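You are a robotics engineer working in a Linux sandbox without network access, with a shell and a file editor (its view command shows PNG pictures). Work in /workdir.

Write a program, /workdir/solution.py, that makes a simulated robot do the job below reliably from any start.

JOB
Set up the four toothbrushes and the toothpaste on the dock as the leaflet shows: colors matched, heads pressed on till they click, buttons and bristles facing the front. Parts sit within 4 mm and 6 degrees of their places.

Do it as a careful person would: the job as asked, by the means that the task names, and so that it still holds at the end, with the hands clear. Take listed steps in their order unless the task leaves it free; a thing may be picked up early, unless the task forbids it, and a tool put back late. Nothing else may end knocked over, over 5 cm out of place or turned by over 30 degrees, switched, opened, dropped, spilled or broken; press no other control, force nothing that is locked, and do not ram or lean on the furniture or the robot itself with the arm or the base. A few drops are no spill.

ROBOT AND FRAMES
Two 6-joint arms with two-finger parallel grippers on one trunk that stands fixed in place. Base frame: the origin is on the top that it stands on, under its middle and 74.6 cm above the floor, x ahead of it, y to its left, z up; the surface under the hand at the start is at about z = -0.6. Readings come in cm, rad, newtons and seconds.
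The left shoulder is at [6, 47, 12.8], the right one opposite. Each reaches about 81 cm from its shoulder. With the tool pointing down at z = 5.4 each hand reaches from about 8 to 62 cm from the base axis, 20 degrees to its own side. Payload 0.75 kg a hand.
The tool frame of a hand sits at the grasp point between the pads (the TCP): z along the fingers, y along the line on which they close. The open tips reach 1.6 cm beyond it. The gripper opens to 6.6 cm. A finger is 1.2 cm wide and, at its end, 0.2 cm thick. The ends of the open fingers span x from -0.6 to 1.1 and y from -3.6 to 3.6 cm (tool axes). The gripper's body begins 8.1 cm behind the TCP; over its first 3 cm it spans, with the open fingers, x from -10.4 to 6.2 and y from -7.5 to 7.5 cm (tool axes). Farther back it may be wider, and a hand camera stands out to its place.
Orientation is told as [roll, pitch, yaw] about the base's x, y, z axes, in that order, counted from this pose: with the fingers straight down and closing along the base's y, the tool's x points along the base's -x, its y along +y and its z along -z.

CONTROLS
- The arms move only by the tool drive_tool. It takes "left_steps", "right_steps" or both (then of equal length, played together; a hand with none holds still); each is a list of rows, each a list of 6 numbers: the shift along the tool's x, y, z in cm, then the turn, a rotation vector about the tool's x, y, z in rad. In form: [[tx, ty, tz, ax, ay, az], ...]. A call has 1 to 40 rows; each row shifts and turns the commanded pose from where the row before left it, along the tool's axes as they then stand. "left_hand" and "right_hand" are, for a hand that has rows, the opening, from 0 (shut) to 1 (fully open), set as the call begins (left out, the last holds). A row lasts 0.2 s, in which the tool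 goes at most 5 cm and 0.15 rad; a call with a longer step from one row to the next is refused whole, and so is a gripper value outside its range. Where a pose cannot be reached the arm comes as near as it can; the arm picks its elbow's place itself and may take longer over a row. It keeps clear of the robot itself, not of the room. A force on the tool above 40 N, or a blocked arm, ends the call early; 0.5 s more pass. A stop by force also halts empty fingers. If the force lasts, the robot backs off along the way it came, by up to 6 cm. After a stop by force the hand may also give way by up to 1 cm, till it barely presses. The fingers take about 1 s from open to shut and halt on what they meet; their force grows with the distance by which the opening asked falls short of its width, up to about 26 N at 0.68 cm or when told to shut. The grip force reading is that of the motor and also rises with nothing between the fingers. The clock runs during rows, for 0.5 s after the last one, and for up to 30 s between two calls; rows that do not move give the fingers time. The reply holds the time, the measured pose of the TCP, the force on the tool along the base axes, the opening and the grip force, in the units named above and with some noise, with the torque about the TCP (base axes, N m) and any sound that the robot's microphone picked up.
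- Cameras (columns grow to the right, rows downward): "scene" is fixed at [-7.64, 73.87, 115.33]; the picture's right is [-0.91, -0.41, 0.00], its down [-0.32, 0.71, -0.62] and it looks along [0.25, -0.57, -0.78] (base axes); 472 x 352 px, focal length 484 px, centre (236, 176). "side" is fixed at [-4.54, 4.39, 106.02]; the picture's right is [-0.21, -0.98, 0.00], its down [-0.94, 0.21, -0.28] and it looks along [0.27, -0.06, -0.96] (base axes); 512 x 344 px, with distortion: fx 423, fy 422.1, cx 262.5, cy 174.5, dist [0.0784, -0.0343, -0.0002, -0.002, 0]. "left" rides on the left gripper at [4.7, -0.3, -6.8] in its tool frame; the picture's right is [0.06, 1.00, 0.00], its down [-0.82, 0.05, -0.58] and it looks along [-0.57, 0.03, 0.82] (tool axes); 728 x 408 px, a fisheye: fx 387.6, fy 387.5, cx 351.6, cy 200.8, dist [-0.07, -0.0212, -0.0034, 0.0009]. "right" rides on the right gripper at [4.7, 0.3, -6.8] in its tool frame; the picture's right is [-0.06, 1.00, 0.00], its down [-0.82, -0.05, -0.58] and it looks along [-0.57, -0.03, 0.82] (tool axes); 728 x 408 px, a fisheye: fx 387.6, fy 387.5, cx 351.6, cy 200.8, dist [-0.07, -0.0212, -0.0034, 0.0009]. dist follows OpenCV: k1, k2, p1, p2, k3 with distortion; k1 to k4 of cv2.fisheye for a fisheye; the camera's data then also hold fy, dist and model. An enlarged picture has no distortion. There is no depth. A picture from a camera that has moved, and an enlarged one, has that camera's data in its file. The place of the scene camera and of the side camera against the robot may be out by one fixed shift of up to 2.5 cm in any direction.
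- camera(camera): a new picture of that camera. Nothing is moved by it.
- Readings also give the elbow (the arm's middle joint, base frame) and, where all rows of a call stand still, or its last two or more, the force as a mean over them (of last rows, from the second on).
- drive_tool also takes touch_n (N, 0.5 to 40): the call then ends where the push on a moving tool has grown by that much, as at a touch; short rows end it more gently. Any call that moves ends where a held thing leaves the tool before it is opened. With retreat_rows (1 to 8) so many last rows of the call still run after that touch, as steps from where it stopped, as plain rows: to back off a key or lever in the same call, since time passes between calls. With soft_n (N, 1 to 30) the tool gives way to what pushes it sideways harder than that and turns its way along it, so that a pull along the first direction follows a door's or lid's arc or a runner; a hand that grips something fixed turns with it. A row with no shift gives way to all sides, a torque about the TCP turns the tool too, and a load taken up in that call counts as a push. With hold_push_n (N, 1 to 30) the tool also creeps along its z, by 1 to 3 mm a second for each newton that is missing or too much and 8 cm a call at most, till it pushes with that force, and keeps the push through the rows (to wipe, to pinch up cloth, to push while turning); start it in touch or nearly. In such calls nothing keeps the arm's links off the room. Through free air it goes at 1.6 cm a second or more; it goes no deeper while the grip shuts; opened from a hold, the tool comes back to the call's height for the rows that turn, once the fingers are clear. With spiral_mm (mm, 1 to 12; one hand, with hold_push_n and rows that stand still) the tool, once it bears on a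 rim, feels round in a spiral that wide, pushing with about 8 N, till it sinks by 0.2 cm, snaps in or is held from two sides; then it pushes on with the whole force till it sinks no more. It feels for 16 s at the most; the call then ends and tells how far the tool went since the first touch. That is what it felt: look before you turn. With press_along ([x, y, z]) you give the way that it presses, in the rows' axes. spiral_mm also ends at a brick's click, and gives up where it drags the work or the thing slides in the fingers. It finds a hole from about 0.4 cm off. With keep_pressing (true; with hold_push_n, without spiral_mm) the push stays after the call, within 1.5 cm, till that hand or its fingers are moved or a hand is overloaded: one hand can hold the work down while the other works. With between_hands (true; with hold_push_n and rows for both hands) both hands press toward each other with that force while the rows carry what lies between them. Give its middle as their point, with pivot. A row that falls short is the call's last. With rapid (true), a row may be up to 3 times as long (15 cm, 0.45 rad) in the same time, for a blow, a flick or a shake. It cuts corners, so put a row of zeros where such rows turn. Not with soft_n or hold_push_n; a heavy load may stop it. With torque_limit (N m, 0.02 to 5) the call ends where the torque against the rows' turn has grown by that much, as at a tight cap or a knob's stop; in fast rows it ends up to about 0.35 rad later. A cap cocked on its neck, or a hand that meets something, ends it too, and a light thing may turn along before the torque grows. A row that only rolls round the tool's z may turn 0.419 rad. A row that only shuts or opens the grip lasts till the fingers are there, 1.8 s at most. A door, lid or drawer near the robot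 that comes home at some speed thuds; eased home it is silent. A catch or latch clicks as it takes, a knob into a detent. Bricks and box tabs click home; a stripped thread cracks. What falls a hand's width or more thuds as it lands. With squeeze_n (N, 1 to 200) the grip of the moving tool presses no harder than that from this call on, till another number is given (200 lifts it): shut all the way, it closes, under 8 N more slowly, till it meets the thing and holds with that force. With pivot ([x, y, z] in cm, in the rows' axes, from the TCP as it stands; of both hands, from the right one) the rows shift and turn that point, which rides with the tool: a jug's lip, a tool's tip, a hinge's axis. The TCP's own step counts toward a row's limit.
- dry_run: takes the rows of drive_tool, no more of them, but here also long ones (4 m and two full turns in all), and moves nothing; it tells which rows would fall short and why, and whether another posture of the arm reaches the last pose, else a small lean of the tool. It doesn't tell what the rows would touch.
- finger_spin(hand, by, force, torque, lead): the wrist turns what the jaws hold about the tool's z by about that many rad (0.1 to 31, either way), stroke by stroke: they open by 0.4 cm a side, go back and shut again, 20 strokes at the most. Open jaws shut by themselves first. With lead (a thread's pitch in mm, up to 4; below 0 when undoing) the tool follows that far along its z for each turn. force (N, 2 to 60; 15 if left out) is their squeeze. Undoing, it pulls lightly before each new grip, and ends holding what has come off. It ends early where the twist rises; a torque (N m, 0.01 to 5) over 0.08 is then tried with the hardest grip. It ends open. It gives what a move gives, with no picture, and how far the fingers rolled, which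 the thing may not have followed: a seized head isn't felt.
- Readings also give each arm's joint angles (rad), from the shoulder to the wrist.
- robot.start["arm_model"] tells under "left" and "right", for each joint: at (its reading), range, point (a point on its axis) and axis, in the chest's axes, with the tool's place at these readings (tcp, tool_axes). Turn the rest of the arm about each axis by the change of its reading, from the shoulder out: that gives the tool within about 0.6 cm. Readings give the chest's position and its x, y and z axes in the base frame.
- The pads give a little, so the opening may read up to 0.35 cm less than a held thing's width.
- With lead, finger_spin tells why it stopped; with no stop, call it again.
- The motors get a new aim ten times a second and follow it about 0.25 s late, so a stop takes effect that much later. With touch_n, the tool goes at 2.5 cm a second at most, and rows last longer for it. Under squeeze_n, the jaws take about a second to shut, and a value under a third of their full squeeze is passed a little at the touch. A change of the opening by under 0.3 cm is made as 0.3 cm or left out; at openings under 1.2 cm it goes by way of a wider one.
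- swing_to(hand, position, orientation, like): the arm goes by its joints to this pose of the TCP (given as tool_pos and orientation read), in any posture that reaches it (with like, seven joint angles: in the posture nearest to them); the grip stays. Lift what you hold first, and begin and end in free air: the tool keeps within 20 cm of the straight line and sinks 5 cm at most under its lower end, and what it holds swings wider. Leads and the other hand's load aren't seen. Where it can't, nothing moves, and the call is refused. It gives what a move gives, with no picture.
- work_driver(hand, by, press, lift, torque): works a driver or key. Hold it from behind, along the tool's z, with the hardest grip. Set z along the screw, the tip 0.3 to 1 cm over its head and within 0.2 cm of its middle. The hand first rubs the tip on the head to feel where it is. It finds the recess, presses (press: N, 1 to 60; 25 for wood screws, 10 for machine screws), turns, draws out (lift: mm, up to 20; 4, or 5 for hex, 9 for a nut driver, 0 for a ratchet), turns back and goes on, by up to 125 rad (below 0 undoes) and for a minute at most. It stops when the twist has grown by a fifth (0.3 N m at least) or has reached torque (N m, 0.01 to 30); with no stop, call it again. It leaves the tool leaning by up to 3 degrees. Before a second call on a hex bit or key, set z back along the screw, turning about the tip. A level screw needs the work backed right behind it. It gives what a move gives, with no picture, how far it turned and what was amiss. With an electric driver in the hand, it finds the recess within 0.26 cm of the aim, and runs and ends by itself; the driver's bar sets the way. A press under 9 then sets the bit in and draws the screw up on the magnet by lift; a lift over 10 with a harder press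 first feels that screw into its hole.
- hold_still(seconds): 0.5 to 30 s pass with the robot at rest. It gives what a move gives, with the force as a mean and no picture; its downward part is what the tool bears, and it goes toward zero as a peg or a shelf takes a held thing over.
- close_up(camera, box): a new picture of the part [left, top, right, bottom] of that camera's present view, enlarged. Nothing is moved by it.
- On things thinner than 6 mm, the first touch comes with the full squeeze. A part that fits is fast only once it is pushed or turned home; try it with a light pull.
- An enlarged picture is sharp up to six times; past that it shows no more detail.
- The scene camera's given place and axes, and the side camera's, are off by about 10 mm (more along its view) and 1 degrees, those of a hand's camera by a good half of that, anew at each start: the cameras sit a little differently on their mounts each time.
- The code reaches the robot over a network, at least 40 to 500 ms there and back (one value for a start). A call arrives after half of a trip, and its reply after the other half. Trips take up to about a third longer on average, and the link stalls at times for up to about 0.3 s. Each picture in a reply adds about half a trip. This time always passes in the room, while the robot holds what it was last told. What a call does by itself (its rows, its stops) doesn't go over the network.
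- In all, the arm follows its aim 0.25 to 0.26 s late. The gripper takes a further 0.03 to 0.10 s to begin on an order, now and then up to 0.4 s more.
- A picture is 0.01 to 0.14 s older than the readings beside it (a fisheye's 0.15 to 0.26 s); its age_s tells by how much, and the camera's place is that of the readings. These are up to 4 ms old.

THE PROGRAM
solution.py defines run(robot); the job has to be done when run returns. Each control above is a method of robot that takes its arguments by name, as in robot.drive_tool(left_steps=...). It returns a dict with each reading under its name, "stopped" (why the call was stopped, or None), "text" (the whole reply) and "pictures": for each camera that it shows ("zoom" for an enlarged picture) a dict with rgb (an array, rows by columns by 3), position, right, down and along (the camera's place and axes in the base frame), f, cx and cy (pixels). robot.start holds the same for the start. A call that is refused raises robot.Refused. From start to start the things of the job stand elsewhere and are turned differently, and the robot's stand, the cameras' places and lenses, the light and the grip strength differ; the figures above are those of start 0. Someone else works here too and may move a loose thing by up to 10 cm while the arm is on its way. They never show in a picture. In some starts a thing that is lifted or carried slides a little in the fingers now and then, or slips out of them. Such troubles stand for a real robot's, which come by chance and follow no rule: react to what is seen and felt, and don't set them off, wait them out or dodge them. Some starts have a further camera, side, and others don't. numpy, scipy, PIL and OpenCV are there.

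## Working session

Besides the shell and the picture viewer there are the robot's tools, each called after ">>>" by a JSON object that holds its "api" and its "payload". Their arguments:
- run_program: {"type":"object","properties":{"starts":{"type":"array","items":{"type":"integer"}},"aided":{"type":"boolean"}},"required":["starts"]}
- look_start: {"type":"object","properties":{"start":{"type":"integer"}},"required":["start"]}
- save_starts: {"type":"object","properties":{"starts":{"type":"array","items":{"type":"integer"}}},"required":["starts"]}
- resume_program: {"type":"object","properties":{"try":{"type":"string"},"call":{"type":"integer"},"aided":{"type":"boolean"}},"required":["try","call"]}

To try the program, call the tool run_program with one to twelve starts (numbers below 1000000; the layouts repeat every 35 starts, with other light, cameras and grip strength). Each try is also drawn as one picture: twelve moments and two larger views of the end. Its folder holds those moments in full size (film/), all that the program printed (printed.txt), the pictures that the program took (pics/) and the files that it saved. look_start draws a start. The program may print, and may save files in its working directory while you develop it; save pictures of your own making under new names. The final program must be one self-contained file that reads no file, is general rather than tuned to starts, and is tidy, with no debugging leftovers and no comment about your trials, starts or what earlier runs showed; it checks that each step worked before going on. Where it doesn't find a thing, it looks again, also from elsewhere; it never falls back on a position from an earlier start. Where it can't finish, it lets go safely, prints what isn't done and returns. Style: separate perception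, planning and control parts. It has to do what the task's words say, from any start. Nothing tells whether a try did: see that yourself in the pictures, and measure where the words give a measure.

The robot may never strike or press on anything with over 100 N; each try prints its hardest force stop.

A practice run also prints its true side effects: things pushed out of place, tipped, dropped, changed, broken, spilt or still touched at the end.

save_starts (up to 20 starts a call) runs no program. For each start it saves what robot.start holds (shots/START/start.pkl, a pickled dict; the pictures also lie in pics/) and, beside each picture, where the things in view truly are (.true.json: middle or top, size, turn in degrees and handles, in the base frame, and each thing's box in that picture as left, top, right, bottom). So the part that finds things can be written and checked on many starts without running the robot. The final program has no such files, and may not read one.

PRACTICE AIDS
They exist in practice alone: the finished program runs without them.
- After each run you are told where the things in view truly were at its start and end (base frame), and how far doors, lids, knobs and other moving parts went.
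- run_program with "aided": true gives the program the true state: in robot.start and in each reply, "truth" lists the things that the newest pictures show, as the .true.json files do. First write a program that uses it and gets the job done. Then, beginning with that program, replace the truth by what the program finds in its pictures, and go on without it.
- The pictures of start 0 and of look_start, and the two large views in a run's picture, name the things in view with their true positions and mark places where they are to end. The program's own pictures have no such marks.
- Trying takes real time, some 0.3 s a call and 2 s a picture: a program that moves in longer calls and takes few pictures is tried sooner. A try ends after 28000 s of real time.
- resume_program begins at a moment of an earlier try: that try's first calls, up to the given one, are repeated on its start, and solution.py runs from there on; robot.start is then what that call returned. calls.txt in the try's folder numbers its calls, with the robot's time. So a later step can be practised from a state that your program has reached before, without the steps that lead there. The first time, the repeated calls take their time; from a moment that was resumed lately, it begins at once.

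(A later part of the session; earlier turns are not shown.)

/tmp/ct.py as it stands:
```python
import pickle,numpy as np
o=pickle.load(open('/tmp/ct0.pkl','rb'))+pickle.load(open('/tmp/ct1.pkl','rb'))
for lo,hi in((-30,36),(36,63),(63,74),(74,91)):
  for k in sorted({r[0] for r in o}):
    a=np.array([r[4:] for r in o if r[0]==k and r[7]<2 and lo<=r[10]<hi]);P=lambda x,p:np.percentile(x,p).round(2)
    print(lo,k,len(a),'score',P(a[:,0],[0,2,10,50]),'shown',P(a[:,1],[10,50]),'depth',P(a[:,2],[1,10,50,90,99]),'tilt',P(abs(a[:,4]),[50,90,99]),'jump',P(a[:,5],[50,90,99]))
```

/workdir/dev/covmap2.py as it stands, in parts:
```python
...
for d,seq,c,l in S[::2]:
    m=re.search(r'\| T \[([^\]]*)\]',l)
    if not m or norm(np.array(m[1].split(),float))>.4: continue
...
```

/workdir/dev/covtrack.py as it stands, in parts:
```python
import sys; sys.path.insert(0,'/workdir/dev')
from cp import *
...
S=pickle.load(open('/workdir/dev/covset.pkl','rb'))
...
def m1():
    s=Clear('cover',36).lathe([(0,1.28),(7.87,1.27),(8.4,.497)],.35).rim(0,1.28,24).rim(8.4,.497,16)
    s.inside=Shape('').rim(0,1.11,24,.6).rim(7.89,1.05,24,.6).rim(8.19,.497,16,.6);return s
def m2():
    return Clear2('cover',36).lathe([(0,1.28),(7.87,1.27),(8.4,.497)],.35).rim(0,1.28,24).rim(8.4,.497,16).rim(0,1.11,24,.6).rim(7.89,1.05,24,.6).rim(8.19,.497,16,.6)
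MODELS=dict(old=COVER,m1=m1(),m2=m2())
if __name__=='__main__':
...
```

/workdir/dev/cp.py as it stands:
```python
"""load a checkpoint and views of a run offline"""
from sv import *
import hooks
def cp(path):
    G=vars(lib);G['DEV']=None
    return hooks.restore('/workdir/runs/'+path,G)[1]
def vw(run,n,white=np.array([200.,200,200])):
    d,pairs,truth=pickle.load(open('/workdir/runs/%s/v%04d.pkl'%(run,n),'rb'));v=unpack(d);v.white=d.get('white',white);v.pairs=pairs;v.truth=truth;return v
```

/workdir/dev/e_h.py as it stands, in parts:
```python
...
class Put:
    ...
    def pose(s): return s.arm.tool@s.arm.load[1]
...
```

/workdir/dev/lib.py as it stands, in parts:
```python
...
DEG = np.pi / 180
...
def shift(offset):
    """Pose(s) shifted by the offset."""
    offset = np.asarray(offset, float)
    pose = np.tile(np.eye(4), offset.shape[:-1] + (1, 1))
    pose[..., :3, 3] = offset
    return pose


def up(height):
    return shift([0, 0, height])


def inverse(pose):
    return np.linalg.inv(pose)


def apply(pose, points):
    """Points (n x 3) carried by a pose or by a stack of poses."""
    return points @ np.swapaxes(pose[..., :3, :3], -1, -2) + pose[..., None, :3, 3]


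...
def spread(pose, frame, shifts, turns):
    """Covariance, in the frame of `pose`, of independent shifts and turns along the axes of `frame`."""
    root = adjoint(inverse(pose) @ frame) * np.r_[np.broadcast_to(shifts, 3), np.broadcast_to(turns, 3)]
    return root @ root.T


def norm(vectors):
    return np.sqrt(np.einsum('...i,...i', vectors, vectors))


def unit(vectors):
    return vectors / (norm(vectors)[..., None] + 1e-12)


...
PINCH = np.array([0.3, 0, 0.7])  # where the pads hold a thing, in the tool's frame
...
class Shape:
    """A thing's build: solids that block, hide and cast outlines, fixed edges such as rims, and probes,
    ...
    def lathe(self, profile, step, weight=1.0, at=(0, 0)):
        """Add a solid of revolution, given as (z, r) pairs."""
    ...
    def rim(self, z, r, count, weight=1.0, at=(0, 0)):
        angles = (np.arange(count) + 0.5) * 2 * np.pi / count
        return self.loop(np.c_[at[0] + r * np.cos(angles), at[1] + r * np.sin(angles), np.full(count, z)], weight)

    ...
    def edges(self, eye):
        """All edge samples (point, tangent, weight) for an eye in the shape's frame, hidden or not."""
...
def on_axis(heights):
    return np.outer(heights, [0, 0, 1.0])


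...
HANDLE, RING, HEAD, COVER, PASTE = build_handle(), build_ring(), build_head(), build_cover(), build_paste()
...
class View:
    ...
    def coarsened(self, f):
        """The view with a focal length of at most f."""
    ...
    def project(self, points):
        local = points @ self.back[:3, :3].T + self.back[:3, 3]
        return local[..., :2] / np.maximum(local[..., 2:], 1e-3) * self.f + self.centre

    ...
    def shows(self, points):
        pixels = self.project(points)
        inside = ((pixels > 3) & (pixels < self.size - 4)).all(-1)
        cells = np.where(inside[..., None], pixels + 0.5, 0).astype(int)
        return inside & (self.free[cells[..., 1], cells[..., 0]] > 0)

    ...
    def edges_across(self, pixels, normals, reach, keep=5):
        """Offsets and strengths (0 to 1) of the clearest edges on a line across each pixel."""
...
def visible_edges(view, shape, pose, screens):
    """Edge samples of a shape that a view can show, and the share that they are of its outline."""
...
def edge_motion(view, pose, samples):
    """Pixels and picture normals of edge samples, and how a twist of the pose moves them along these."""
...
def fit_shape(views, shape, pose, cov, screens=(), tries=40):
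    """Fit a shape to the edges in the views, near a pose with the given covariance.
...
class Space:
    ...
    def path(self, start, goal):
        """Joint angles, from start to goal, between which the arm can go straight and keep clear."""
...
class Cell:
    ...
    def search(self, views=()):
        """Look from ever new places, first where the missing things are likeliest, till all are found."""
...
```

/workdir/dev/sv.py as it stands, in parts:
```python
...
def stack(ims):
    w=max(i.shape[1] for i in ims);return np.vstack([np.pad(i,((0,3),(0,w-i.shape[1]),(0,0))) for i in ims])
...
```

View /workdir/view/a.png

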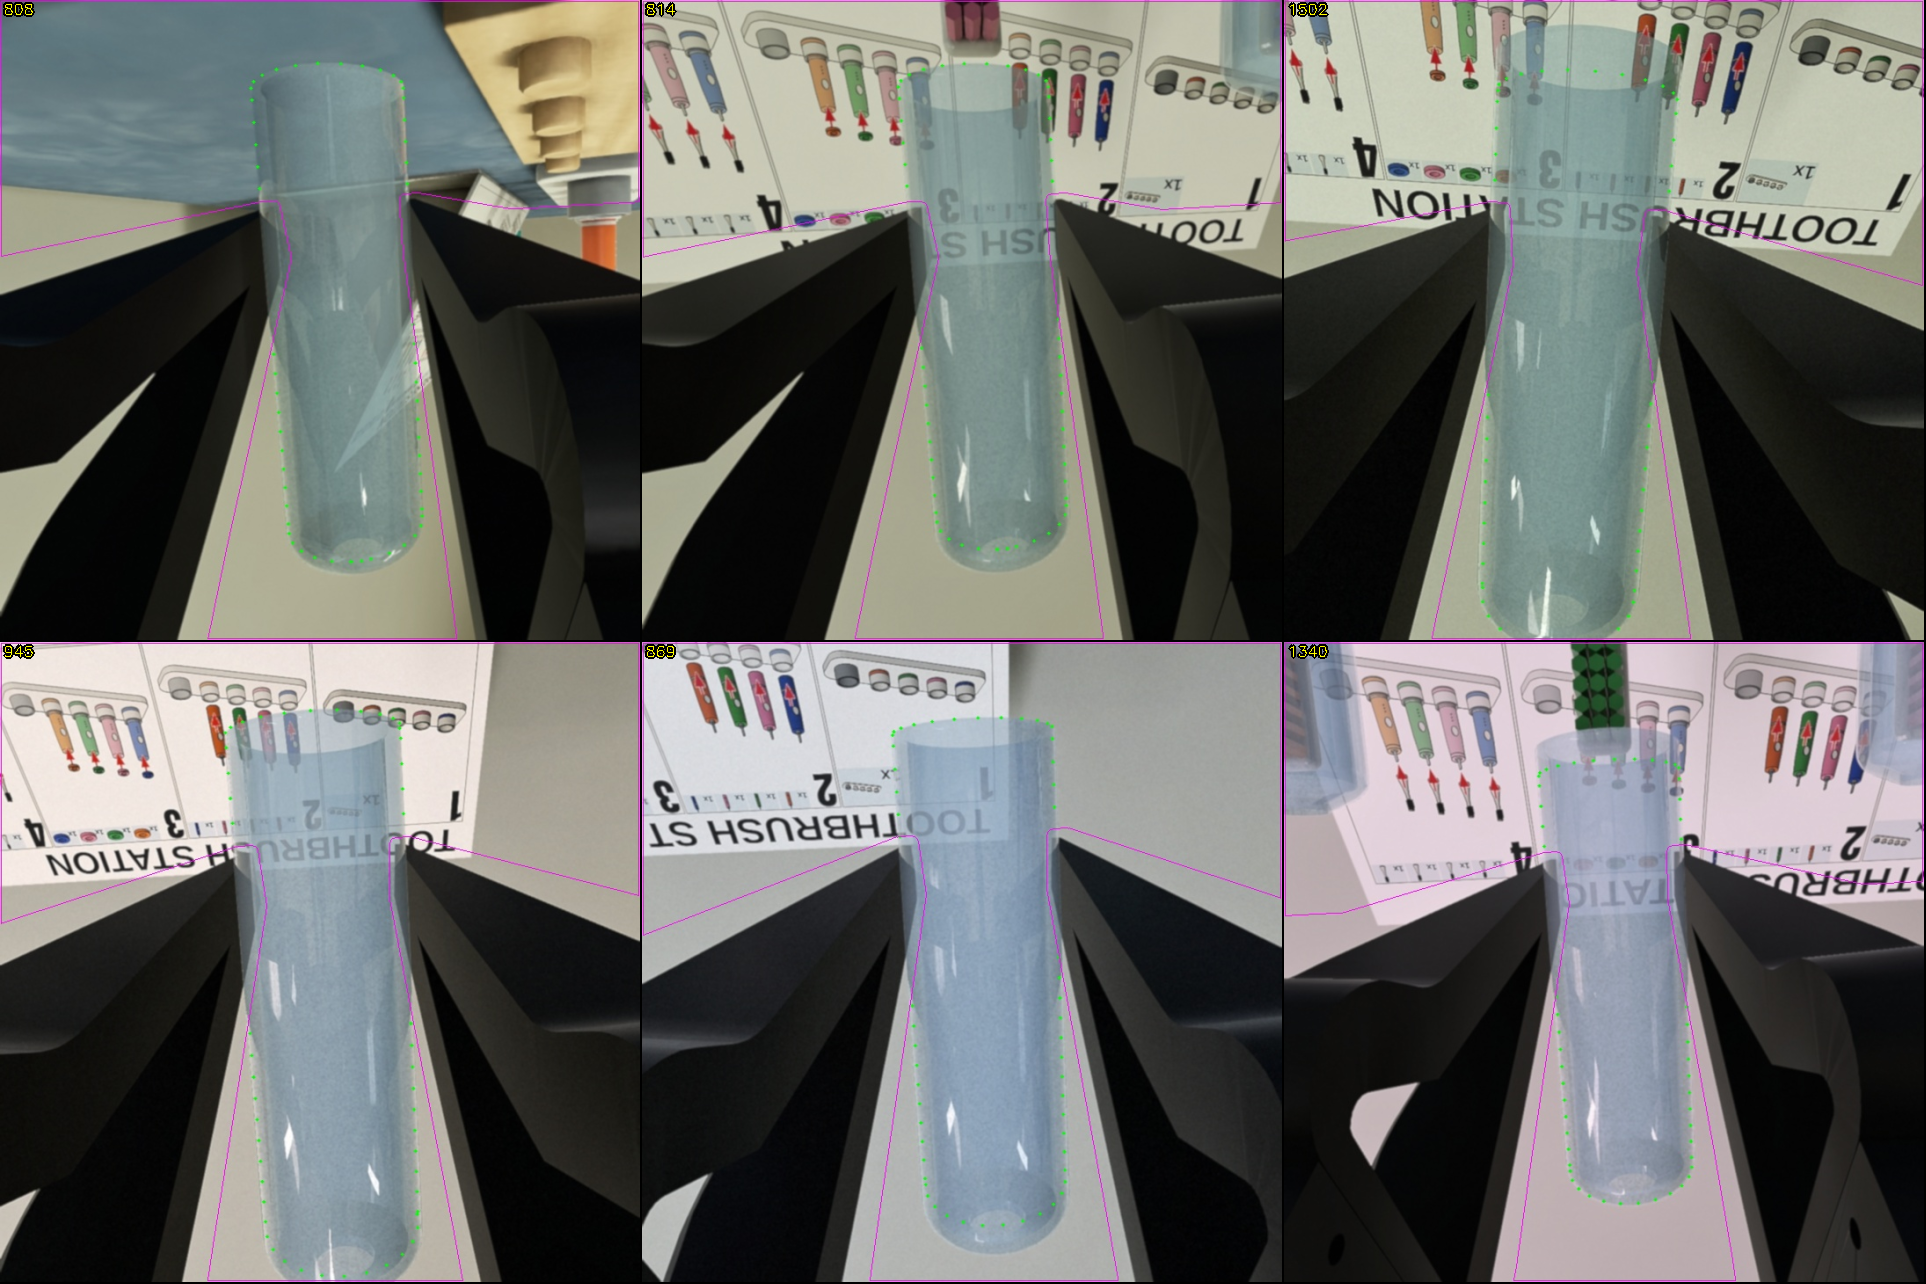

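```bash
cd /workdir && grep -n "COVER\|\.hides(" src/3*.py src/15*.py src/5*.py | cut -c1-170; cat > dev/covmap3.py <<'E'
from covtrack import *
zs=np.arange(.1,7.9,.4);rs=np.arange(.9,1.42,.01);acc=0;n=0
M=m1()
for d,seq,c,l in S[::7]:
    m=re.search(r'\| T \[([^\]]*)\]',l)
    if not m or norm(np.array(m[1].split(),float))>.4: continue
    v=vw(d[14:],c);P=v.pairs[0][1]
    if P is None: continue
    f=fit_shape([v],M,P,spread(P,P@up(4),.1,[.02,.02,1e-4]));P=f.pose
    if f.score<.66: continue
    v=v.coarsened(36*norm(v.eye-apply(P,on_axis([4.]))[0]))
    s=Shape('');Z,R=np.meshgrid(zs,rs,indexing='ij');s.flanks=np.stack([0*Z,0*Z,Z,R,0*Z,0*Z+1],-1).reshape(-1,6)
    e=s.edges(apply(inverse(P),v.eye[None])[0]);ok=v.shows(apply(P,e[:,:3]))
    px,nr,_=edge_motion(v,P,e);o,st=v.edges_across(px,nr,2,2)
    acc=acc+((st*np.exp(-o*o/2/.5)).max(1)*ok).reshape(2,*Z.shape).sum(0);n=n+ok.reshape(2,*Z.shape).sum(0)
m=acc/(n+1)
for z,row,k in zip(zs,m,n): 
    a=np.argmax(row*(rs<1.17));b=np.argmax(row*(rs>1.17));print('%.1f  inner %.2f (%.2f)  outer %.2f (%.2f)'%(z,rs[a],row[a],rs[b],row[b]),k[b])
E
cd dev; python3 covmap3.py
```

```text
src/30_fit.py:21:            result |= shape.hides(local[0], local[1:], 0.03)
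src/37_detect.py:70:    if norm(tint) < (0.45 if shape is COVER else 0.15):
src/37_detect.py:89:        more = 0 if thing.shape is COVER else 0.08
src/15_models.py:109:HANDLE, RING, HEAD, COVER, PASTE = build_handle(), build_ring(), build_head(), build_cover(), build_paste()
src/15_models.py:118:         COVER: Shape('brush').mount(RING, HANDLE_SHOULDER).mount(HEAD, HANDLE_SHOULDER + RING_HEIGHT)}
src/15_models.py:119:MOUTHS = {HANDLE: [2.8], PASTE: [2.8], RING: [0.8, 1.5], HEAD: [0.3, 1.5], COVER: [2, 6]}
src/15_models.py:122:         COVER: [(1.27, 1), (1.27, 7)], PASTE: [(1.8, 4), (1.8, 10)]}
src/15_models.py:207:                      [Thing(COVER, 'clear', handle, on_ring) for handle in handles],
src/15_models.py:240:        return [(shape, pose) for shape, pose in self.solids(without) if shape not in (COVER, TRAY)]
src/55_grasps.py:37:    COVER: Handling([(2.6, 28, 0.9), (3.2, 45, 0.5), (4.2, 58, 0.2), (5.5, 70, 0), (6.5, 80, 0)], [(4.2, 10, 2)],
0.1  inner 1.11 (0.55)  outer 1.28 (0.80) 304
0.5  inner 1.07 (0.54)  outer 1.28 (0.76) 304
0.9  inner 1.05 (0.57)  outer 1.28 (0.76) 304
1.3  inner 1.05 (0.57)  outer 1.28 (0.77) 304
1.7  inner 1.05 (0.63)  outer 1.28 (0.78) 286
2.1  inner 1.05 (0.62)  outer 1.28 (0.78) 286
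2.5  inner 1.05 (0.64)  outer 1.28 (0.78) 283
2.9  inner 1.05 (0.63)  outer 1.28 (0.79) 275
3.3  inner 1.05 (0.62)  outer 1.28 (0.78) 256
3.7  inner 1.05 (0.62)  outer 1.28 (0.75) 253
4.1  inner 1.05 (0.62)  outer 1.28 (0.75) 244
4.5  inner 1.05 (0.64)  outer 1.28 (0.71) 170
4.9  inner 1.05 (0.61)  outer 1.29 (0.75) 101
5.3  inner 1.05 (0.56)  outer 1.28 (0.67) 48
5.7  inner 1.05 (0.56)  outer 1.28 (0.68) 30
6.1  inner 1.05 (0.61)  outer 1.28 (0.67) 29
6.5  inner 1.05 (0.54)  outer 1.28 (0.71) 33
6.9  inner 1.05 (0.59)  outer 1.28 (0.77) 44
7.3  inner 1.05 (0.55)  outer 1.28 (0.72) 55
7.7  inner 1.05 (0.56)  outer 1.27 (0.61) 58
```

```bash
cd /workdir && python3 - <<'E'
s=open('dev/covtrack.py').read()
s=s.replace("MODELS=dict(old=COVER,m1=m1(),m2=m2())","""def m3(w=.7,far=True):
    s=(Clear2 if far else Clear3)('cover',36).lathe([(0,1.28),(7.87,1.28),(8.12,1.07),(8.4,.497)],.35).rim(0,1.28,24).rim(8.4,.497,16)
    i=s.inside=Shape('').lathe([(0,1.12),(.7,1.05),(7.89,1.05)],.35,w).rim(0,1.12,24,w).rim(7.89,1.05,24,w).rim(8.19,.497,16,w)
    if far: s.flanks=np.vstack([s.flanks,i.flanks]);s.marks=np.vstack([s.marks,i.marks])
    return s
class Clear3(Shape):
    def outline(s,eye):
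        a=Shape.outline(s,eye);b=s.inside.edges(eye);b[:,6]*=norm(np.cross(unit(b[:,:3]-eye),b[:,3:6]));return np.vstack([a,b[b[:,6]>0]])
MODELS=dict(old=COVER,m3=m3(),m4=m3(far=False))""")
open('dev/covtrack.py','w').write(s)
E
(OMP_NUM_THREADS=1 timeout 560 python3 dev/covtrack.py 0 4 & OMP_NUM_THREADS=1 timeout 560 python3 dev/covtrack.py 1 4; wait) 2>&1 | tail; python3 /tmp/ct.py
```

```text
-30 m3 108 score [0.44 0.47 0.5  0.54] shown [0.79 0.86] depth [-0.62 -0.53 -0.21  0.03  0.11] tilt [0.58 1.66 2.45] jump [0.03 0.11 0.21]
-30 m4 107 score [0.53 0.54 0.55 0.58] shown [0.79 0.84] depth [-0.63 -0.55 -0.3  -0.01  0.09] tilt [0.57 1.67 2.58] jump [0.03 0.09 0.2 ]
-30 old 114 score [0.65 0.67 0.69 0.75] shown [0.68 0.75] depth [-0.62 -0.55 -0.37 -0.04 -0.01] tilt [0.8  1.93 2.96] jump [0.03 0.12 0.18]
36 m3 100 score [0.51 0.54 0.56 0.62] shown [0.77 0.82] depth [-0.21 -0.13 -0.02  0.06  0.12] tilt [0.73 1.46 1.71] jump [0.01 0.04 0.52]
36 m4 101 score [0.55 0.56 0.59 0.66] shown [0.76 0.8 ] depth [-0.23 -0.14 -0.03  0.04  0.1 ] tilt [0.71 1.45 1.93] jump [0.01 0.03 0.5 ]
36 old 100 score [0.61 0.64 0.68 0.75] shown [0.67 0.71] depth [-0.49 -0.14 -0.    0.08  0.13] tilt [0.97 1.68 1.92] jump [0.01 0.08 0.56]
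63 m3 257 score [0.53 0.55 0.59 0.67] shown [0.81 0.83] depth [-0.21 -0.12 -0.03  0.1   0.19] tilt [0.62 0.96 1.21] jump [0.01 0.03 0.21]
63 m4 257 score [0.56 0.6  0.63 0.71] shown [0.79 0.81] depth [-0.17 -0.12 -0.03  0.1   0.19] tilt [0.6  0.93 1.19] jump [0.01 0.03 0.22]
63 old 257 score [0.59 0.62 0.65 0.74] shown [0.71 0.73] depth [-0.39 -0.27 -0.07  0.06  0.22] tilt [0.71 2.4  3.03] jump [0.02 0.1  0.25]
74 m3 303 score [0.2  0.58 0.62 0.68] shown [0.86 0.87] depth [-0.05  0.02  0.09  0.16  0.21] tilt [0.3  0.75 1.07] jump [0.01 0.05 0.89]
74 m4 303 score [0.2  0.61 0.64 0.71] shown [0.84 0.85] depth [-0.05  0.01  0.09  0.16  0.21] tilt [0.32 0.81 1.27] jump [0.01 0.1  0.89]
74 old 303 score [0.2  0.6  0.64 0.75] shown [0.74 0.76] depth [-0.5  -0.22  0.06  0.18  0.26] tilt [0.37 1.29 2.94] jump [0.02 0.22 0.76]
```

```bash
cd /workdir/dev && cat > /tmp/vv.py <<'E'
import sys; sys.path.insert(0,'/workdir/dev')
from covtrack import *
F=[('052_start124',808),('052_start124',1020),('052_start124',1502),('046_start22',945),('046_start23',869),('052_start19',960),('052_start19',1141),('052_start19',1336)]
ims=[]
for r,n in F:
    v=vw(r,n);P=v.pairs[0][1];M=MODELS['m4'];ray=unit(apply(P,on_axis([4.]))[0]-v.eye)
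    fs=[fit_shape([v],M,Q,spread(Q,Q@up(3),.15,[.03,.03,1e-4])) for z in np.arange(-.9,.91,.3) for d in(-.4,0,.4) for Q in [shift(ray*d)@P@up(z)]]
    fs.sort(key=lambda f:-f.score);seen=[]
    for f in fs:
        e=(f.pose-P)[:3,3]
        if all(norm(e-s)>.12 for s in seen) and len(seen)<4: seen.append(e);print(r,n,'%.2f'%f.score,e.round(2),'ray %.2f'%(e@ray))
    im=v.rgb[...,::-1].copy();e,_=visible_edges(v,M,fs[0].pose,())
    vc=v.coarsened(36*norm(v.eye-apply(P,on_axis([4.]))[0]));px,nr,_=edge_motion(vc,fs[0].pose,e);o,st=vc.edges_across(px,nr,6);sc=(st*np.exp(-o*o/2/1.44)).max(1)
    for u,s in zip(v.project(apply(fs[0].pose,e[:,:3])),sc): cv2.circle(im,tuple(int(a) for a in np.round(u*8)),12,(0,255,0) if s>.5 else (0,0,255),-1,cv2.LINE_AA,3)
    c=int(v.project(apply(P,on_axis([4.])))[0,0]);im=im[:,max(c-160,0):max(c-160,0)+320];ims.append(cv2.resize(im,(320,768)))
cv2.imwrite('/workdir/view/a.png',cv2.resize(np.vstack([np.hstack(ims[:4]),np.hstack(ims[4:])]),None,fx=1,fy=1))
E
python3 /tmp/vv.py
```

```text
052_start124 808 0.62 [0.   0.01 0.02] ray 0.01
052_start124 808 0.53 [0.   0.   0.53] ray 0.07
052_start124 808 0.51 [ 0.1   0.32 -0.11] ray 0.32
052_start124 808 0.50 [ 0.05  0.1  -0.05] ray 0.10
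052_start124 1020 0.59 [-0.03 -0.    0.67] ray 0.09
052_start124 1020 0.59 [ 0.12  0.   -0.02] ray 0.11
052_start124 1020 0.57 [-0.02  0.01 -0.26] ray -0.06
052_start124 1020 0.55 [-0.18  0.01 -0.79] ray -0.32
052_start124 1502 0.61 [-0.02  0.    0.17] ray 0.03
052_start124 1502 0.59 [ 0.02  0.   -0.05] ray 0.00
052_start124 1502 0.58 [-0.17  0.    1.12] ray 0.14
052_start124 1502 0.57 [-0.01 -0.   -0.83] ray -0.24
046_start22 945 0.61 [0.1  0.   0.45] ray 0.21
046_start22 945 0.61 [ 0.31 -0.01  1.31] ray 0.62
046_start22 945 0.61 [-0.09 -0.   -0.27] ray -0.15
046_start22 945 0.60 [-0.03 -0.01  0.05] ray -0.01
046_start23 869 0.58 [ 0.17  0.05 -0.01] ray 0.16
046_start23 869 0.57 [-0.17 -0.05  0.07] ray -0.15
046_start23 869 0.57 [0.09 0.03 0.39] ray 0.19
046_start23 869 0.56 [-0.07 -0.02 -0.01] ray -0.07
052_start19 960 0.61 [-0.06  0.02  0.13] ray -0.04
052_start19 960 0.57 [ 0.1  -0.01 -0.33] ray 0.05
052_start19 960 0.56 [-0.09  0.01 -0.32] ray -0.14
052_start19 960 0.56 [-0.24  0.01 -0.22] ray -0.27
052_start19 1141 0.60 [-0.28  0.03  0.08] ray -0.26
052_start19 1141 0.56 [0.04 0.02 0.  ] ray 0.04
052_start19 1141 0.56 [-0.19  0.02  0.42] ray -0.09
052_start19 1141 0.56 [-0.04  0.02  0.42] ray 0.05
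052_start19 1336 0.57 [0.   0.   0.15] ray 0.03
052_start19 1336 0.57 [0.09 0.   0.07] ray 0.11
052_start19 1336 0.56 [ 0.13 -0.02 -0.37] ray 0.07
052_start19 1336 0.56 [-0.24 -0.02 -0.25] ray -0.27
```

View /workdir/view/a.png

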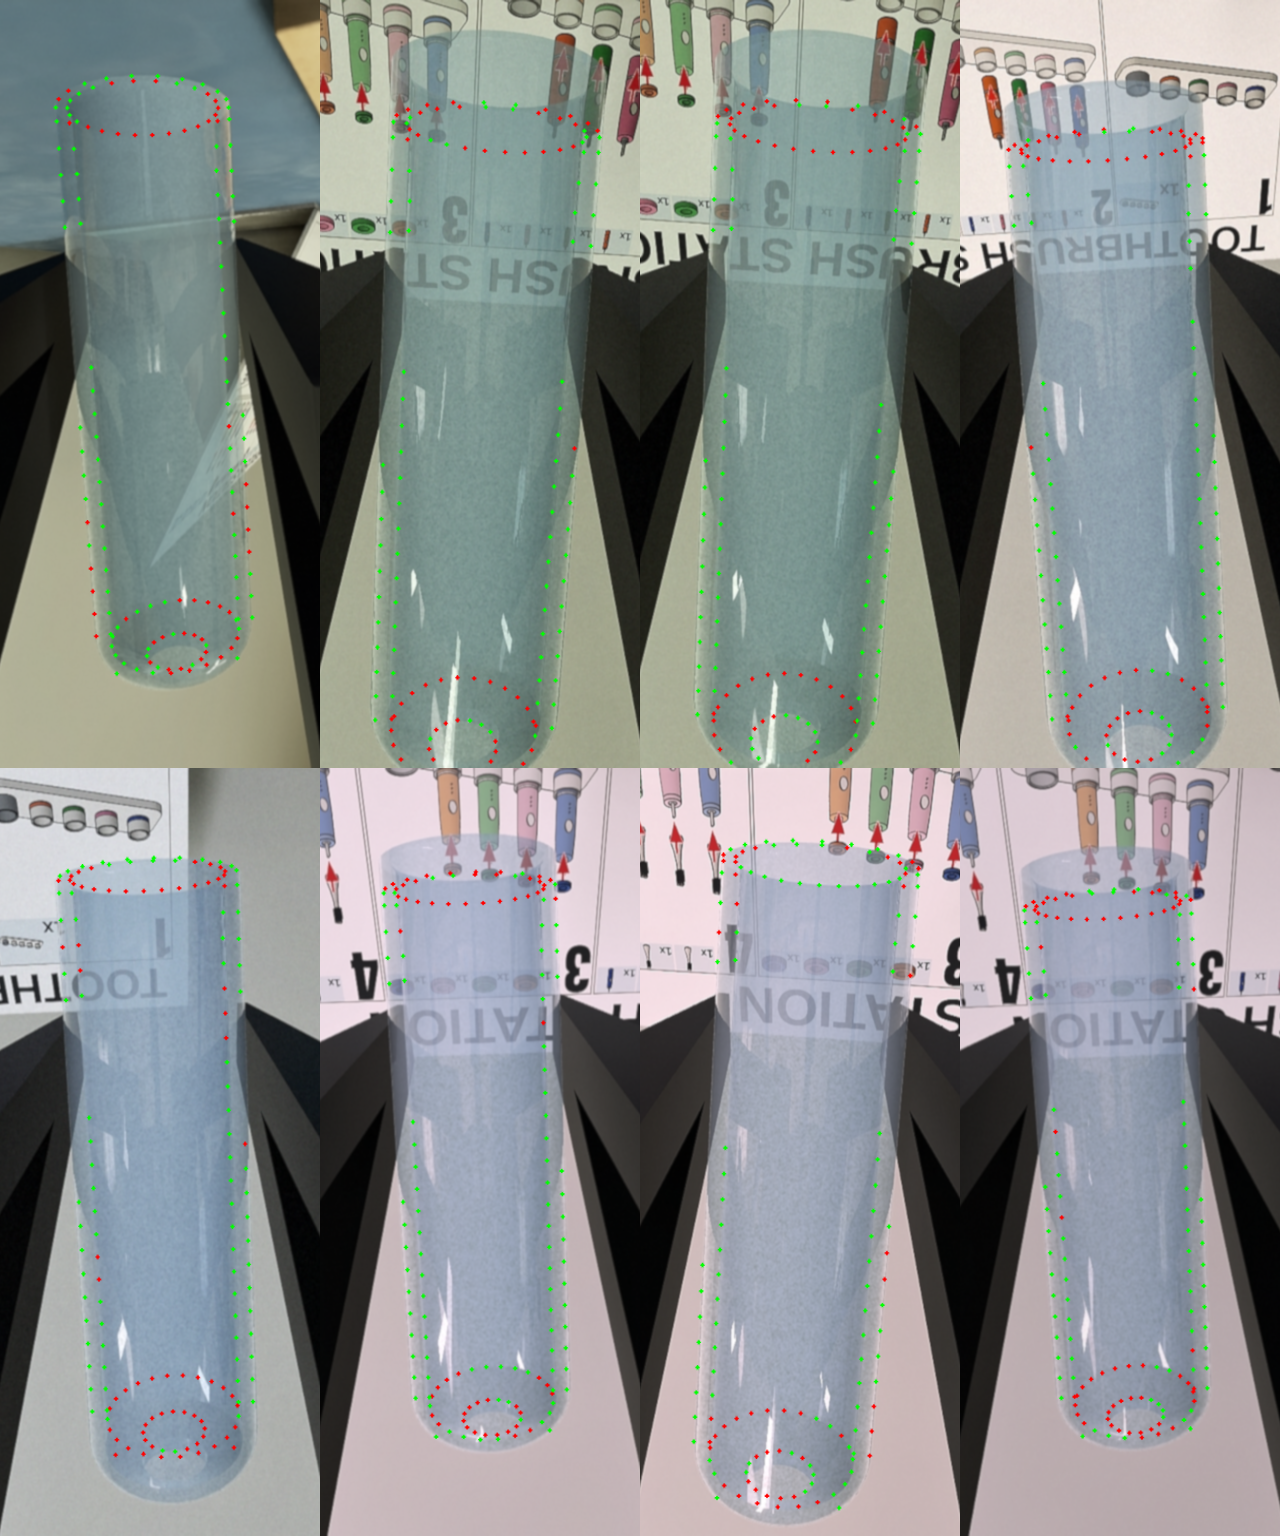

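```bash
cd /workdir/dev && cat > covsq.py <<'E'
from covtrack import *
def mk(k):
    s=m3(far=False)
    for t in(s,s.inside):
        t.flanks[:,3:5]*=k;t.marks[:,:2]*=k;t.cones[:,[3,5]]*=k
    return s
ks=np.arange(.88,1.031,.015);MS=[mk(k) for k in ks]
groups=[(k,list(g)) for k,g in itertools.groupby(S,lambda s:s[:2]) if k[0][14:17]>='046']
jobs={};cnt={}
for (d,seq),g in groups:
    run=d[14:]
    if run not in jobs:
        j=cp(sorted(glob.glob(d+'/cp*.pkl'))[0][14:]);jobs[run]=(getattr(j,'W',None),{k:a.true.mount for k,a in j.arms.items()},[l.split() for l in open(d+'/log.txt') if ' short ' in l or ' shut ' in l])
    W,mounts,shorts=jobs[run];side=[w[4] for w in shorts if int(w[0])<=g[0][2] and w[3]=='short'][-1];shut=[w[4:] for w in shorts if int(w[0])<=g[0][2] and w[3]=='shut'][-1]
    c=g[0][2];v=vw(run,c);P=v.pairs[0][1]
    if P is None or W is None: continue
    tool=v.pose@inverse(mounts[side]);ih=inverse(tool)@P;pitch=np.arcsin(-ih[2,2])/DEG;key=(run,int(pitch//18))
    cnt[key]=cnt.get(key,0)+1
    if cnt[key]>1 or len(cnt)%2!=int(sys.argv[1]): continue
    ray=unit(apply(P,on_axis([4.]))[0]-v.eye)
    fs=[max((fit_shape([v],M,Q,spread(Q,Q@up(3),.2,[.04,.04,1e-4])) for z,dd in((0,0),(0,-.5),(-.5,-.5)) for Q in [shift(ray*dd)@P@up(z)]),key=lambda f:f.score) for M in MS]
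    b=int(np.argmax([f.score for f in fs]));m=(fs[b].pose@up(4.2))[:3,3]
    e=min((apply(W,np.array([t['centre']]))[0]-m for t in v.truth if 'cover' in t['name']),key=norm,default=np.zeros(3)*np.nan)
    print('%3.0f hold %.1f'%(pitch,(inverse(fs[b].pose)@tool@shift(PINCH))[2,3]),run,c,'k %.3f score %.2f (k=1: %.2f) depth %.2f'%(ks[b],fs[b].score,fs[8].score,e@ray),shut,g[0][3].split()[6],flush=True)
E
(OMP_NUM_THREADS=1 timeout 560 python3 covsq.py 0 & OMP_NUM_THREADS=1 timeout 560 python3 covsq.py 1; wait) 2>&1 | sort -n
```

```text
 10 hold 4.2 046_start32 824 k 1.000 score 0.70 (k=1: 0.70) depth 0.22 ['2.42', '12.2'] 2.42
 11 hold 4.1 046_start58 1034 k 1.015 score 0.66 (k=1: 0.66) depth -0.10 ['2.41', '13.3'] 2.41
 27 hold 2.7 052_start124 808 k 0.985 score 0.63 (k=1: 0.61) depth 0.15 ['2.46', '12.9'] 2.46
 28 hold 2.4 046_start32 859 k 0.895 score 0.61 (k=1: 0.61) depth 0.69 ['2.48', '12.0'] 2.48
 28 hold 2.5 046_start22 941 k 1.000 score 0.68 (k=1: 0.68) depth -0.02 ['2.42', '12.7'] 2.42
 28 hold 2.5 046_start67 898 k 0.940 score 0.58 (k=1: 0.53) depth 0.16 ['2.44', '13.0'] 2.44
 28 hold 2.7 050_start129 421 k 0.985 score 0.68 (k=1: 0.67) depth 0.07 ['2.41', '11.5'] 2.41
 29 hold 2.5 052_start120 657 k 1.000 score 0.68 (k=1: 0.68) depth -0.05 ['2.46', '12.1'] 2.46
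 29 hold 2.6 046_start23 865 k 0.985 score 0.69 (k=1: 0.64) depth 0.02 ['2.48', '12.3'] 2.48
 30 hold 2.6 052_start19 660 k 1.000 score 0.66 (k=1: 0.66) depth -0.02 ['2.44', '12.6'] 2.44
 41 hold 6.4 046_start48 959 k 1.000 score 0.74 (k=1: 0.74) depth 0.13 ['2.43', '13.7'] 2.43
 44 hold 3.2 052_start123 899 k 0.985 score 0.66 (k=1: 0.64) depth 0.30 ['2.42', '11.4'] 2.42
 46 hold 3.4 046_start57 869 k 0.985 score 0.71 (k=1: 0.70) depth 0.05 ['2.47', '14.5'] 2.47
 56 hold 4.0 052_start120 699 k 1.000 score 0.76 (k=1: 0.76) depth 0.03 ['2.43', '12.4'] 2.43
 56 hold 4.1 050_start124 418 k 1.000 score 0.70 (k=1: 0.70) depth 0.07 ['2.46', '12.3'] 2.46
 56 hold 4.1 051_start124 648 k 1.000 score 0.70 (k=1: 0.70) depth 0.28 ['2.46', '11.7'] 2.46
 57 hold 4.0 046_start44 1159 k 1.000 score 0.69 (k=1: 0.69) depth -0.11 ['2.48', '11.8'] 2.48
 58 hold 3.7 050_start8 464 k 0.985 score 0.65 (k=1: 0.65) depth -0.01 ['2.46', '14.7'] 2.46
 58 hold 4.0 046_start67 769 k 1.000 score 0.66 (k=1: 0.66) depth 0.01 ['2.47', '13.8'] 2.46
 59 hold 4.1 051_start128 658 k 1.000 score 0.84 (k=1: 0.84) depth 0.25 ['2.49', '11.3'] 2.49
 61 hold 3.9 046_start32 755 k 1.000 score 0.63 (k=1: 0.63) depth -0.10 ['2.42', '12.9'] 2.42
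 67 hold 5.1 046_start48 787 k 1.000 score 0.79 (k=1: 0.79) depth -0.02 ['2.43', '12.8'] 2.43
 67 hold 5.3 051_start123 557 k 1.000 score 0.73 (k=1: 0.73) depth 0.11 ['2.48', '11.9'] 2.48
 68 hold 5.4 046_start58 903 k 1.000 score 0.77 (k=1: 0.77) depth 0.18 ['2.44', '12.2'] 2.44
 68 hold 5.5 046_start22 1011 k 1.000 score 0.76 (k=1: 0.76) depth -0.03 ['2.47', '13.3'] 2.47
 69 hold 5.5 050_start41 417 k 1.000 score 0.79 (k=1: 0.79) depth -0.00 ['2.5', '11.5'] 2.5
 69 hold 5.5 052_start129 626 k 1.000 score 0.73 (k=1: 0.73) depth -0.02 ['2.48', '12.0'] 2.48
 70 hold 5.4 046_start57 830 k 0.985 score 0.70 (k=1: 0.69) depth -0.07 ['2.44', '14.2'] 2.44
 70 hold 5.4 050_start129 478 k 1.000 score 0.70 (k=1: 0.70) depth -0.13 ['2.44', '13.1'] 2.44
 70 hold 5.4 051_start129 716 k 1.000 score 0.81 (k=1: 0.81) depth 0.06 ['2.48', '11.7'] 2.48
 70 hold 5.4 052_start19 628 k 0.970 score 0.70 (k=1: 0.68) depth 0.41 ['2.48', '13.0'] 2.48
 70 hold 5.5 052_start123 1030 k 1.000 score 0.65 (k=1: 0.65) depth 0.05 ['2.44', '12.1'] 2.44
 71 hold 5.2 052_start48 705 k 0.985 score 0.76 (k=1: 0.75) depth 0.20 ['2.48', '12.7'] 2.48
 71 hold 5.5 046_start23 944 k 1.000 score 0.79 (k=1: 0.79) depth 0.21 ['2.45', '12.0'] 2.45
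 71 hold 5.5 052_start124 758 k 1.000 score 0.80 (k=1: 0.80) depth 0.32 ['2.44', '11.6'] 2.44
 78 hold 6.3 046_start67 833 k 0.985 score 0.73 (k=1: 0.72) depth 0.21 ['2.47', '12.2'] 2.47
 78 hold 6.4 052_start123 952 k 0.985 score 0.73 (k=1: 0.73) depth 0.26 ['2.48', '12.2'] 2.48
 79 hold 6.3 046_start22 908 k 0.985 score 0.74 (k=1: 0.73) depth 0.29 ['2.47', '12.1'] 2.47
 79 hold 6.4 052_start129 696 k 1.000 score 0.79 (k=1: 0.79) depth 0.19 ['2.48', '11.5'] 2.48
 80 hold 6.2 046_start57 796 k 0.985 score 0.72 (k=1: 0.72) depth 0.26 ['2.47', '14.7'] 2.47
 80 hold 6.4 046_start44 953 k 0.985 score 0.71 (k=1: 0.70) depth -0.04 ['2.48', '11.9'] 2.48
 80 hold 6.4 046_start48 737 k 1.000 score 0.86 (k=1: 0.86) depth 0.15 ['2.46', '12.9'] 2.46
 81 hold 6.0 046_start32 925 k 0.970 score 0.70 (k=1: 0.67) depth 0.20 ['2.48', '11.8'] 2.48
 81 hold 6.4 052_start48 723 k 1.000 score 0.69 (k=1: 0.69) depth 0.05 ['2.43', '13.4'] 2.43
 82 hold 6.0 052_start120 887 k 0.985 score 0.82 (k=1: 0.82) depth 0.24 ['2.5', '12.0'] 2.5
```

```bash
cd /workdir/dev && cat > covsq2.py <<'E'
from covtrack import *
exec(open('covsq.py').read().split('groups=')[0])
F=[('052_start124',808,830),('052_start124',1020,1030),('046_start22',941,957),('052_start19',660,676),('052_start19',921,935),('052_start19',960,964),('052_start19',1332,1337),('046_start23',865,882)][int(sys.argv[1])::2]
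for run,a,b in F:
  for d,seq,c,l in S:
    if d[14:]!=run or not a<=c<=b: continue
    v=vw(run,c);P=v.pairs[0][1]
    if P is None: continue
    ray=unit(apply(P,on_axis([4.]))[0]-v.eye)
    fs=[max((fit_shape([v],M,Q,spread(Q,Q@up(3),.2,[.04,.04,1e-4])) for z,dd in((0,0),(0,-.5),(-.5,-.5)) for Q in [shift(ray*dd)@P@up(z)]),key=lambda f:f.score) for M in MS]
    b_=int(np.argmax([f.score for f in fs]))
    print(run,c,'k %.3f score %.2f (k=1: %.2f)'%(ks[b_],fs[b_].score,fs[8].score),l.split()[6],'f %.0f'%v.f,v.size,v.centre,flush=True)
E
(OMP_NUM_THREADS=1 timeout 560 python3 covsq2.py 0 >/tmp/a & OMP_NUM_THREADS=1 timeout 560 python3 covsq2.py 1 >/tmp/b; wait) 2>&1; cat /tmp/a /tmp/b
```

```text
052_start124 808 k 0.985 score 0.63 (k=1: 0.61) 2.46 f 558 [728 728] [456.  355.8]
052_start124 812 k 0.925 score 0.64 (k=1: 0.57) 2.46 f 556 [728 728] [461.4 355.6]
052_start124 822 k 0.925 score 0.65 (k=1: 0.59) 2.46 f 555 [728 728] [462.4 355.7]
052_start124 824 k 0.955 score 0.64 (k=1: 0.57) 2.46 f 556 [728 728] [460.4 355.6]
052_start124 826 k 0.955 score 0.62 (k=1: 0.56) 2.46 f 555 [728 728] [461.6 355.7]
046_start22 941 k 1.000 score 0.68 (k=1: 0.68) 2.42 f 627 [728 728] [378.9 329.5]
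046_start22 945 k 0.910 score 0.70 (k=1: 0.59) 2.42 f 623 [728 728] [378.8 331.9]
046_start22 951 k 0.925 score 0.69 (k=1: 0.61) 2.42 f 622 [728 728] [380.9 331.8]
046_start22 953 k 0.955 score 0.67 (k=1: 0.58) 2.42 f 622 [728 728] [380.9 331.8]
046_start22 955 k 0.940 score 0.67 (k=1: 0.57) 2.42 f 623 [728 728] [378.8 331.9]
052_start19 921 k 0.925 score 0.65 (k=1: 0.60) 2.42 f 631 [728 728] [338.1 326.8]
052_start19 925 k 0.955 score 0.64 (k=1: 0.60) 2.42 f 625 [728 728] [340.3 330.6]
052_start19 931 k 0.940 score 0.65 (k=1: 0.58) 2.42 f 622 [728 728] [340.3 331.8]
052_start19 933 k 0.925 score 0.62 (k=1: 0.56) 2.39 f 624 [728 728] [340.3 330.6]
052_start19 1332 k 0.955 score 0.62 (k=1: 0.57) 2.39 f 639 [728 728] [391.7 353.2]
052_start19 1336 k 0.955 score 0.62 (k=1: 0.55) 2.39 f 618 [728 728] [390.1 346.2]
052_start124 1020 k 0.925 score 0.66 (k=1: 0.58) 2.42 f 585 [728 728] [362.6 355.8]
052_start124 1024 k 0.895 score 0.66 (k=1: 0.58) 2.42 f 584 [728 728] [363.5 355.9]
052_start19 660 k 1.000 score 0.66 (k=1: 0.66) 2.44 f 651 [728 728] [388.9 344.8]
052_start19 665 k 0.955 score 0.64 (k=1: 0.58) 2.44 f 635 [728 728] [393.6 339. ]
052_start19 673 k 0.940 score 0.63 (k=1: 0.55) 2.44 f 637 [728 728] [393.7 340.2]
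052_start19 675 k 0.955 score 0.62 (k=1: 0.56) 2.44 f 640 [728 728] [393.6 341.4]
052_start19 960 k 0.940 score 0.64 (k=1: 0.60) 2.42 f 643 [728 728] [390.8 343.7]
052_start19 964 k 0.955 score 0.65 (k=1: 0.59) 2.42 f 660 [728 728] [396.6 336.2]
046_start23 865 k 0.985 score 0.69 (k=1: 0.64) 2.48 f 656 [728 728] [387.  310.6]
046_start23 869 k 0.940 score 0.64 (k=1: 0.58) 2.48 f 655 [728 728] [398.9 309.2]
046_start23 879 k 0.940 score 0.67 (k=1: 0.59) 2.48 f 655 [728 728] [398.9 309.2]
046_start23 881 k 0.940 score 0.63 (k=1: 0.56) 2.48 f 655 [728 728] [398.9 309.2]
```

```bash
cd /workdir/dev && cat > /tmp/vv.py <<'E'
import sys; sys.path.insert(0,'/workdir/dev')
from covtrack import *
ims=[]
for r,n in [('046_start22',941),('046_start22',943),('046_start22',945),('046_start23',865),('046_start23',867),('046_start23',869)]:
    v=vw(r,n);im=v.rgb[:,230:510,::-1].copy();print(v.f,v.centre)
    ims.append(cv2.resize(im,None,fx=1.15,fy=1.15))
cv2.imwrite('/workdir/view/a.png',np.hstack(ims))
E
python3 /tmp/vv.py
```

```text
627.2 [378.9 329.5]
578.8 [351.8 355.7]
622.9 [378.8 331.9]
656.5 [387.  310.6]
580.3 [305.8 333.6]
654.7 [398.9 309.2]
```

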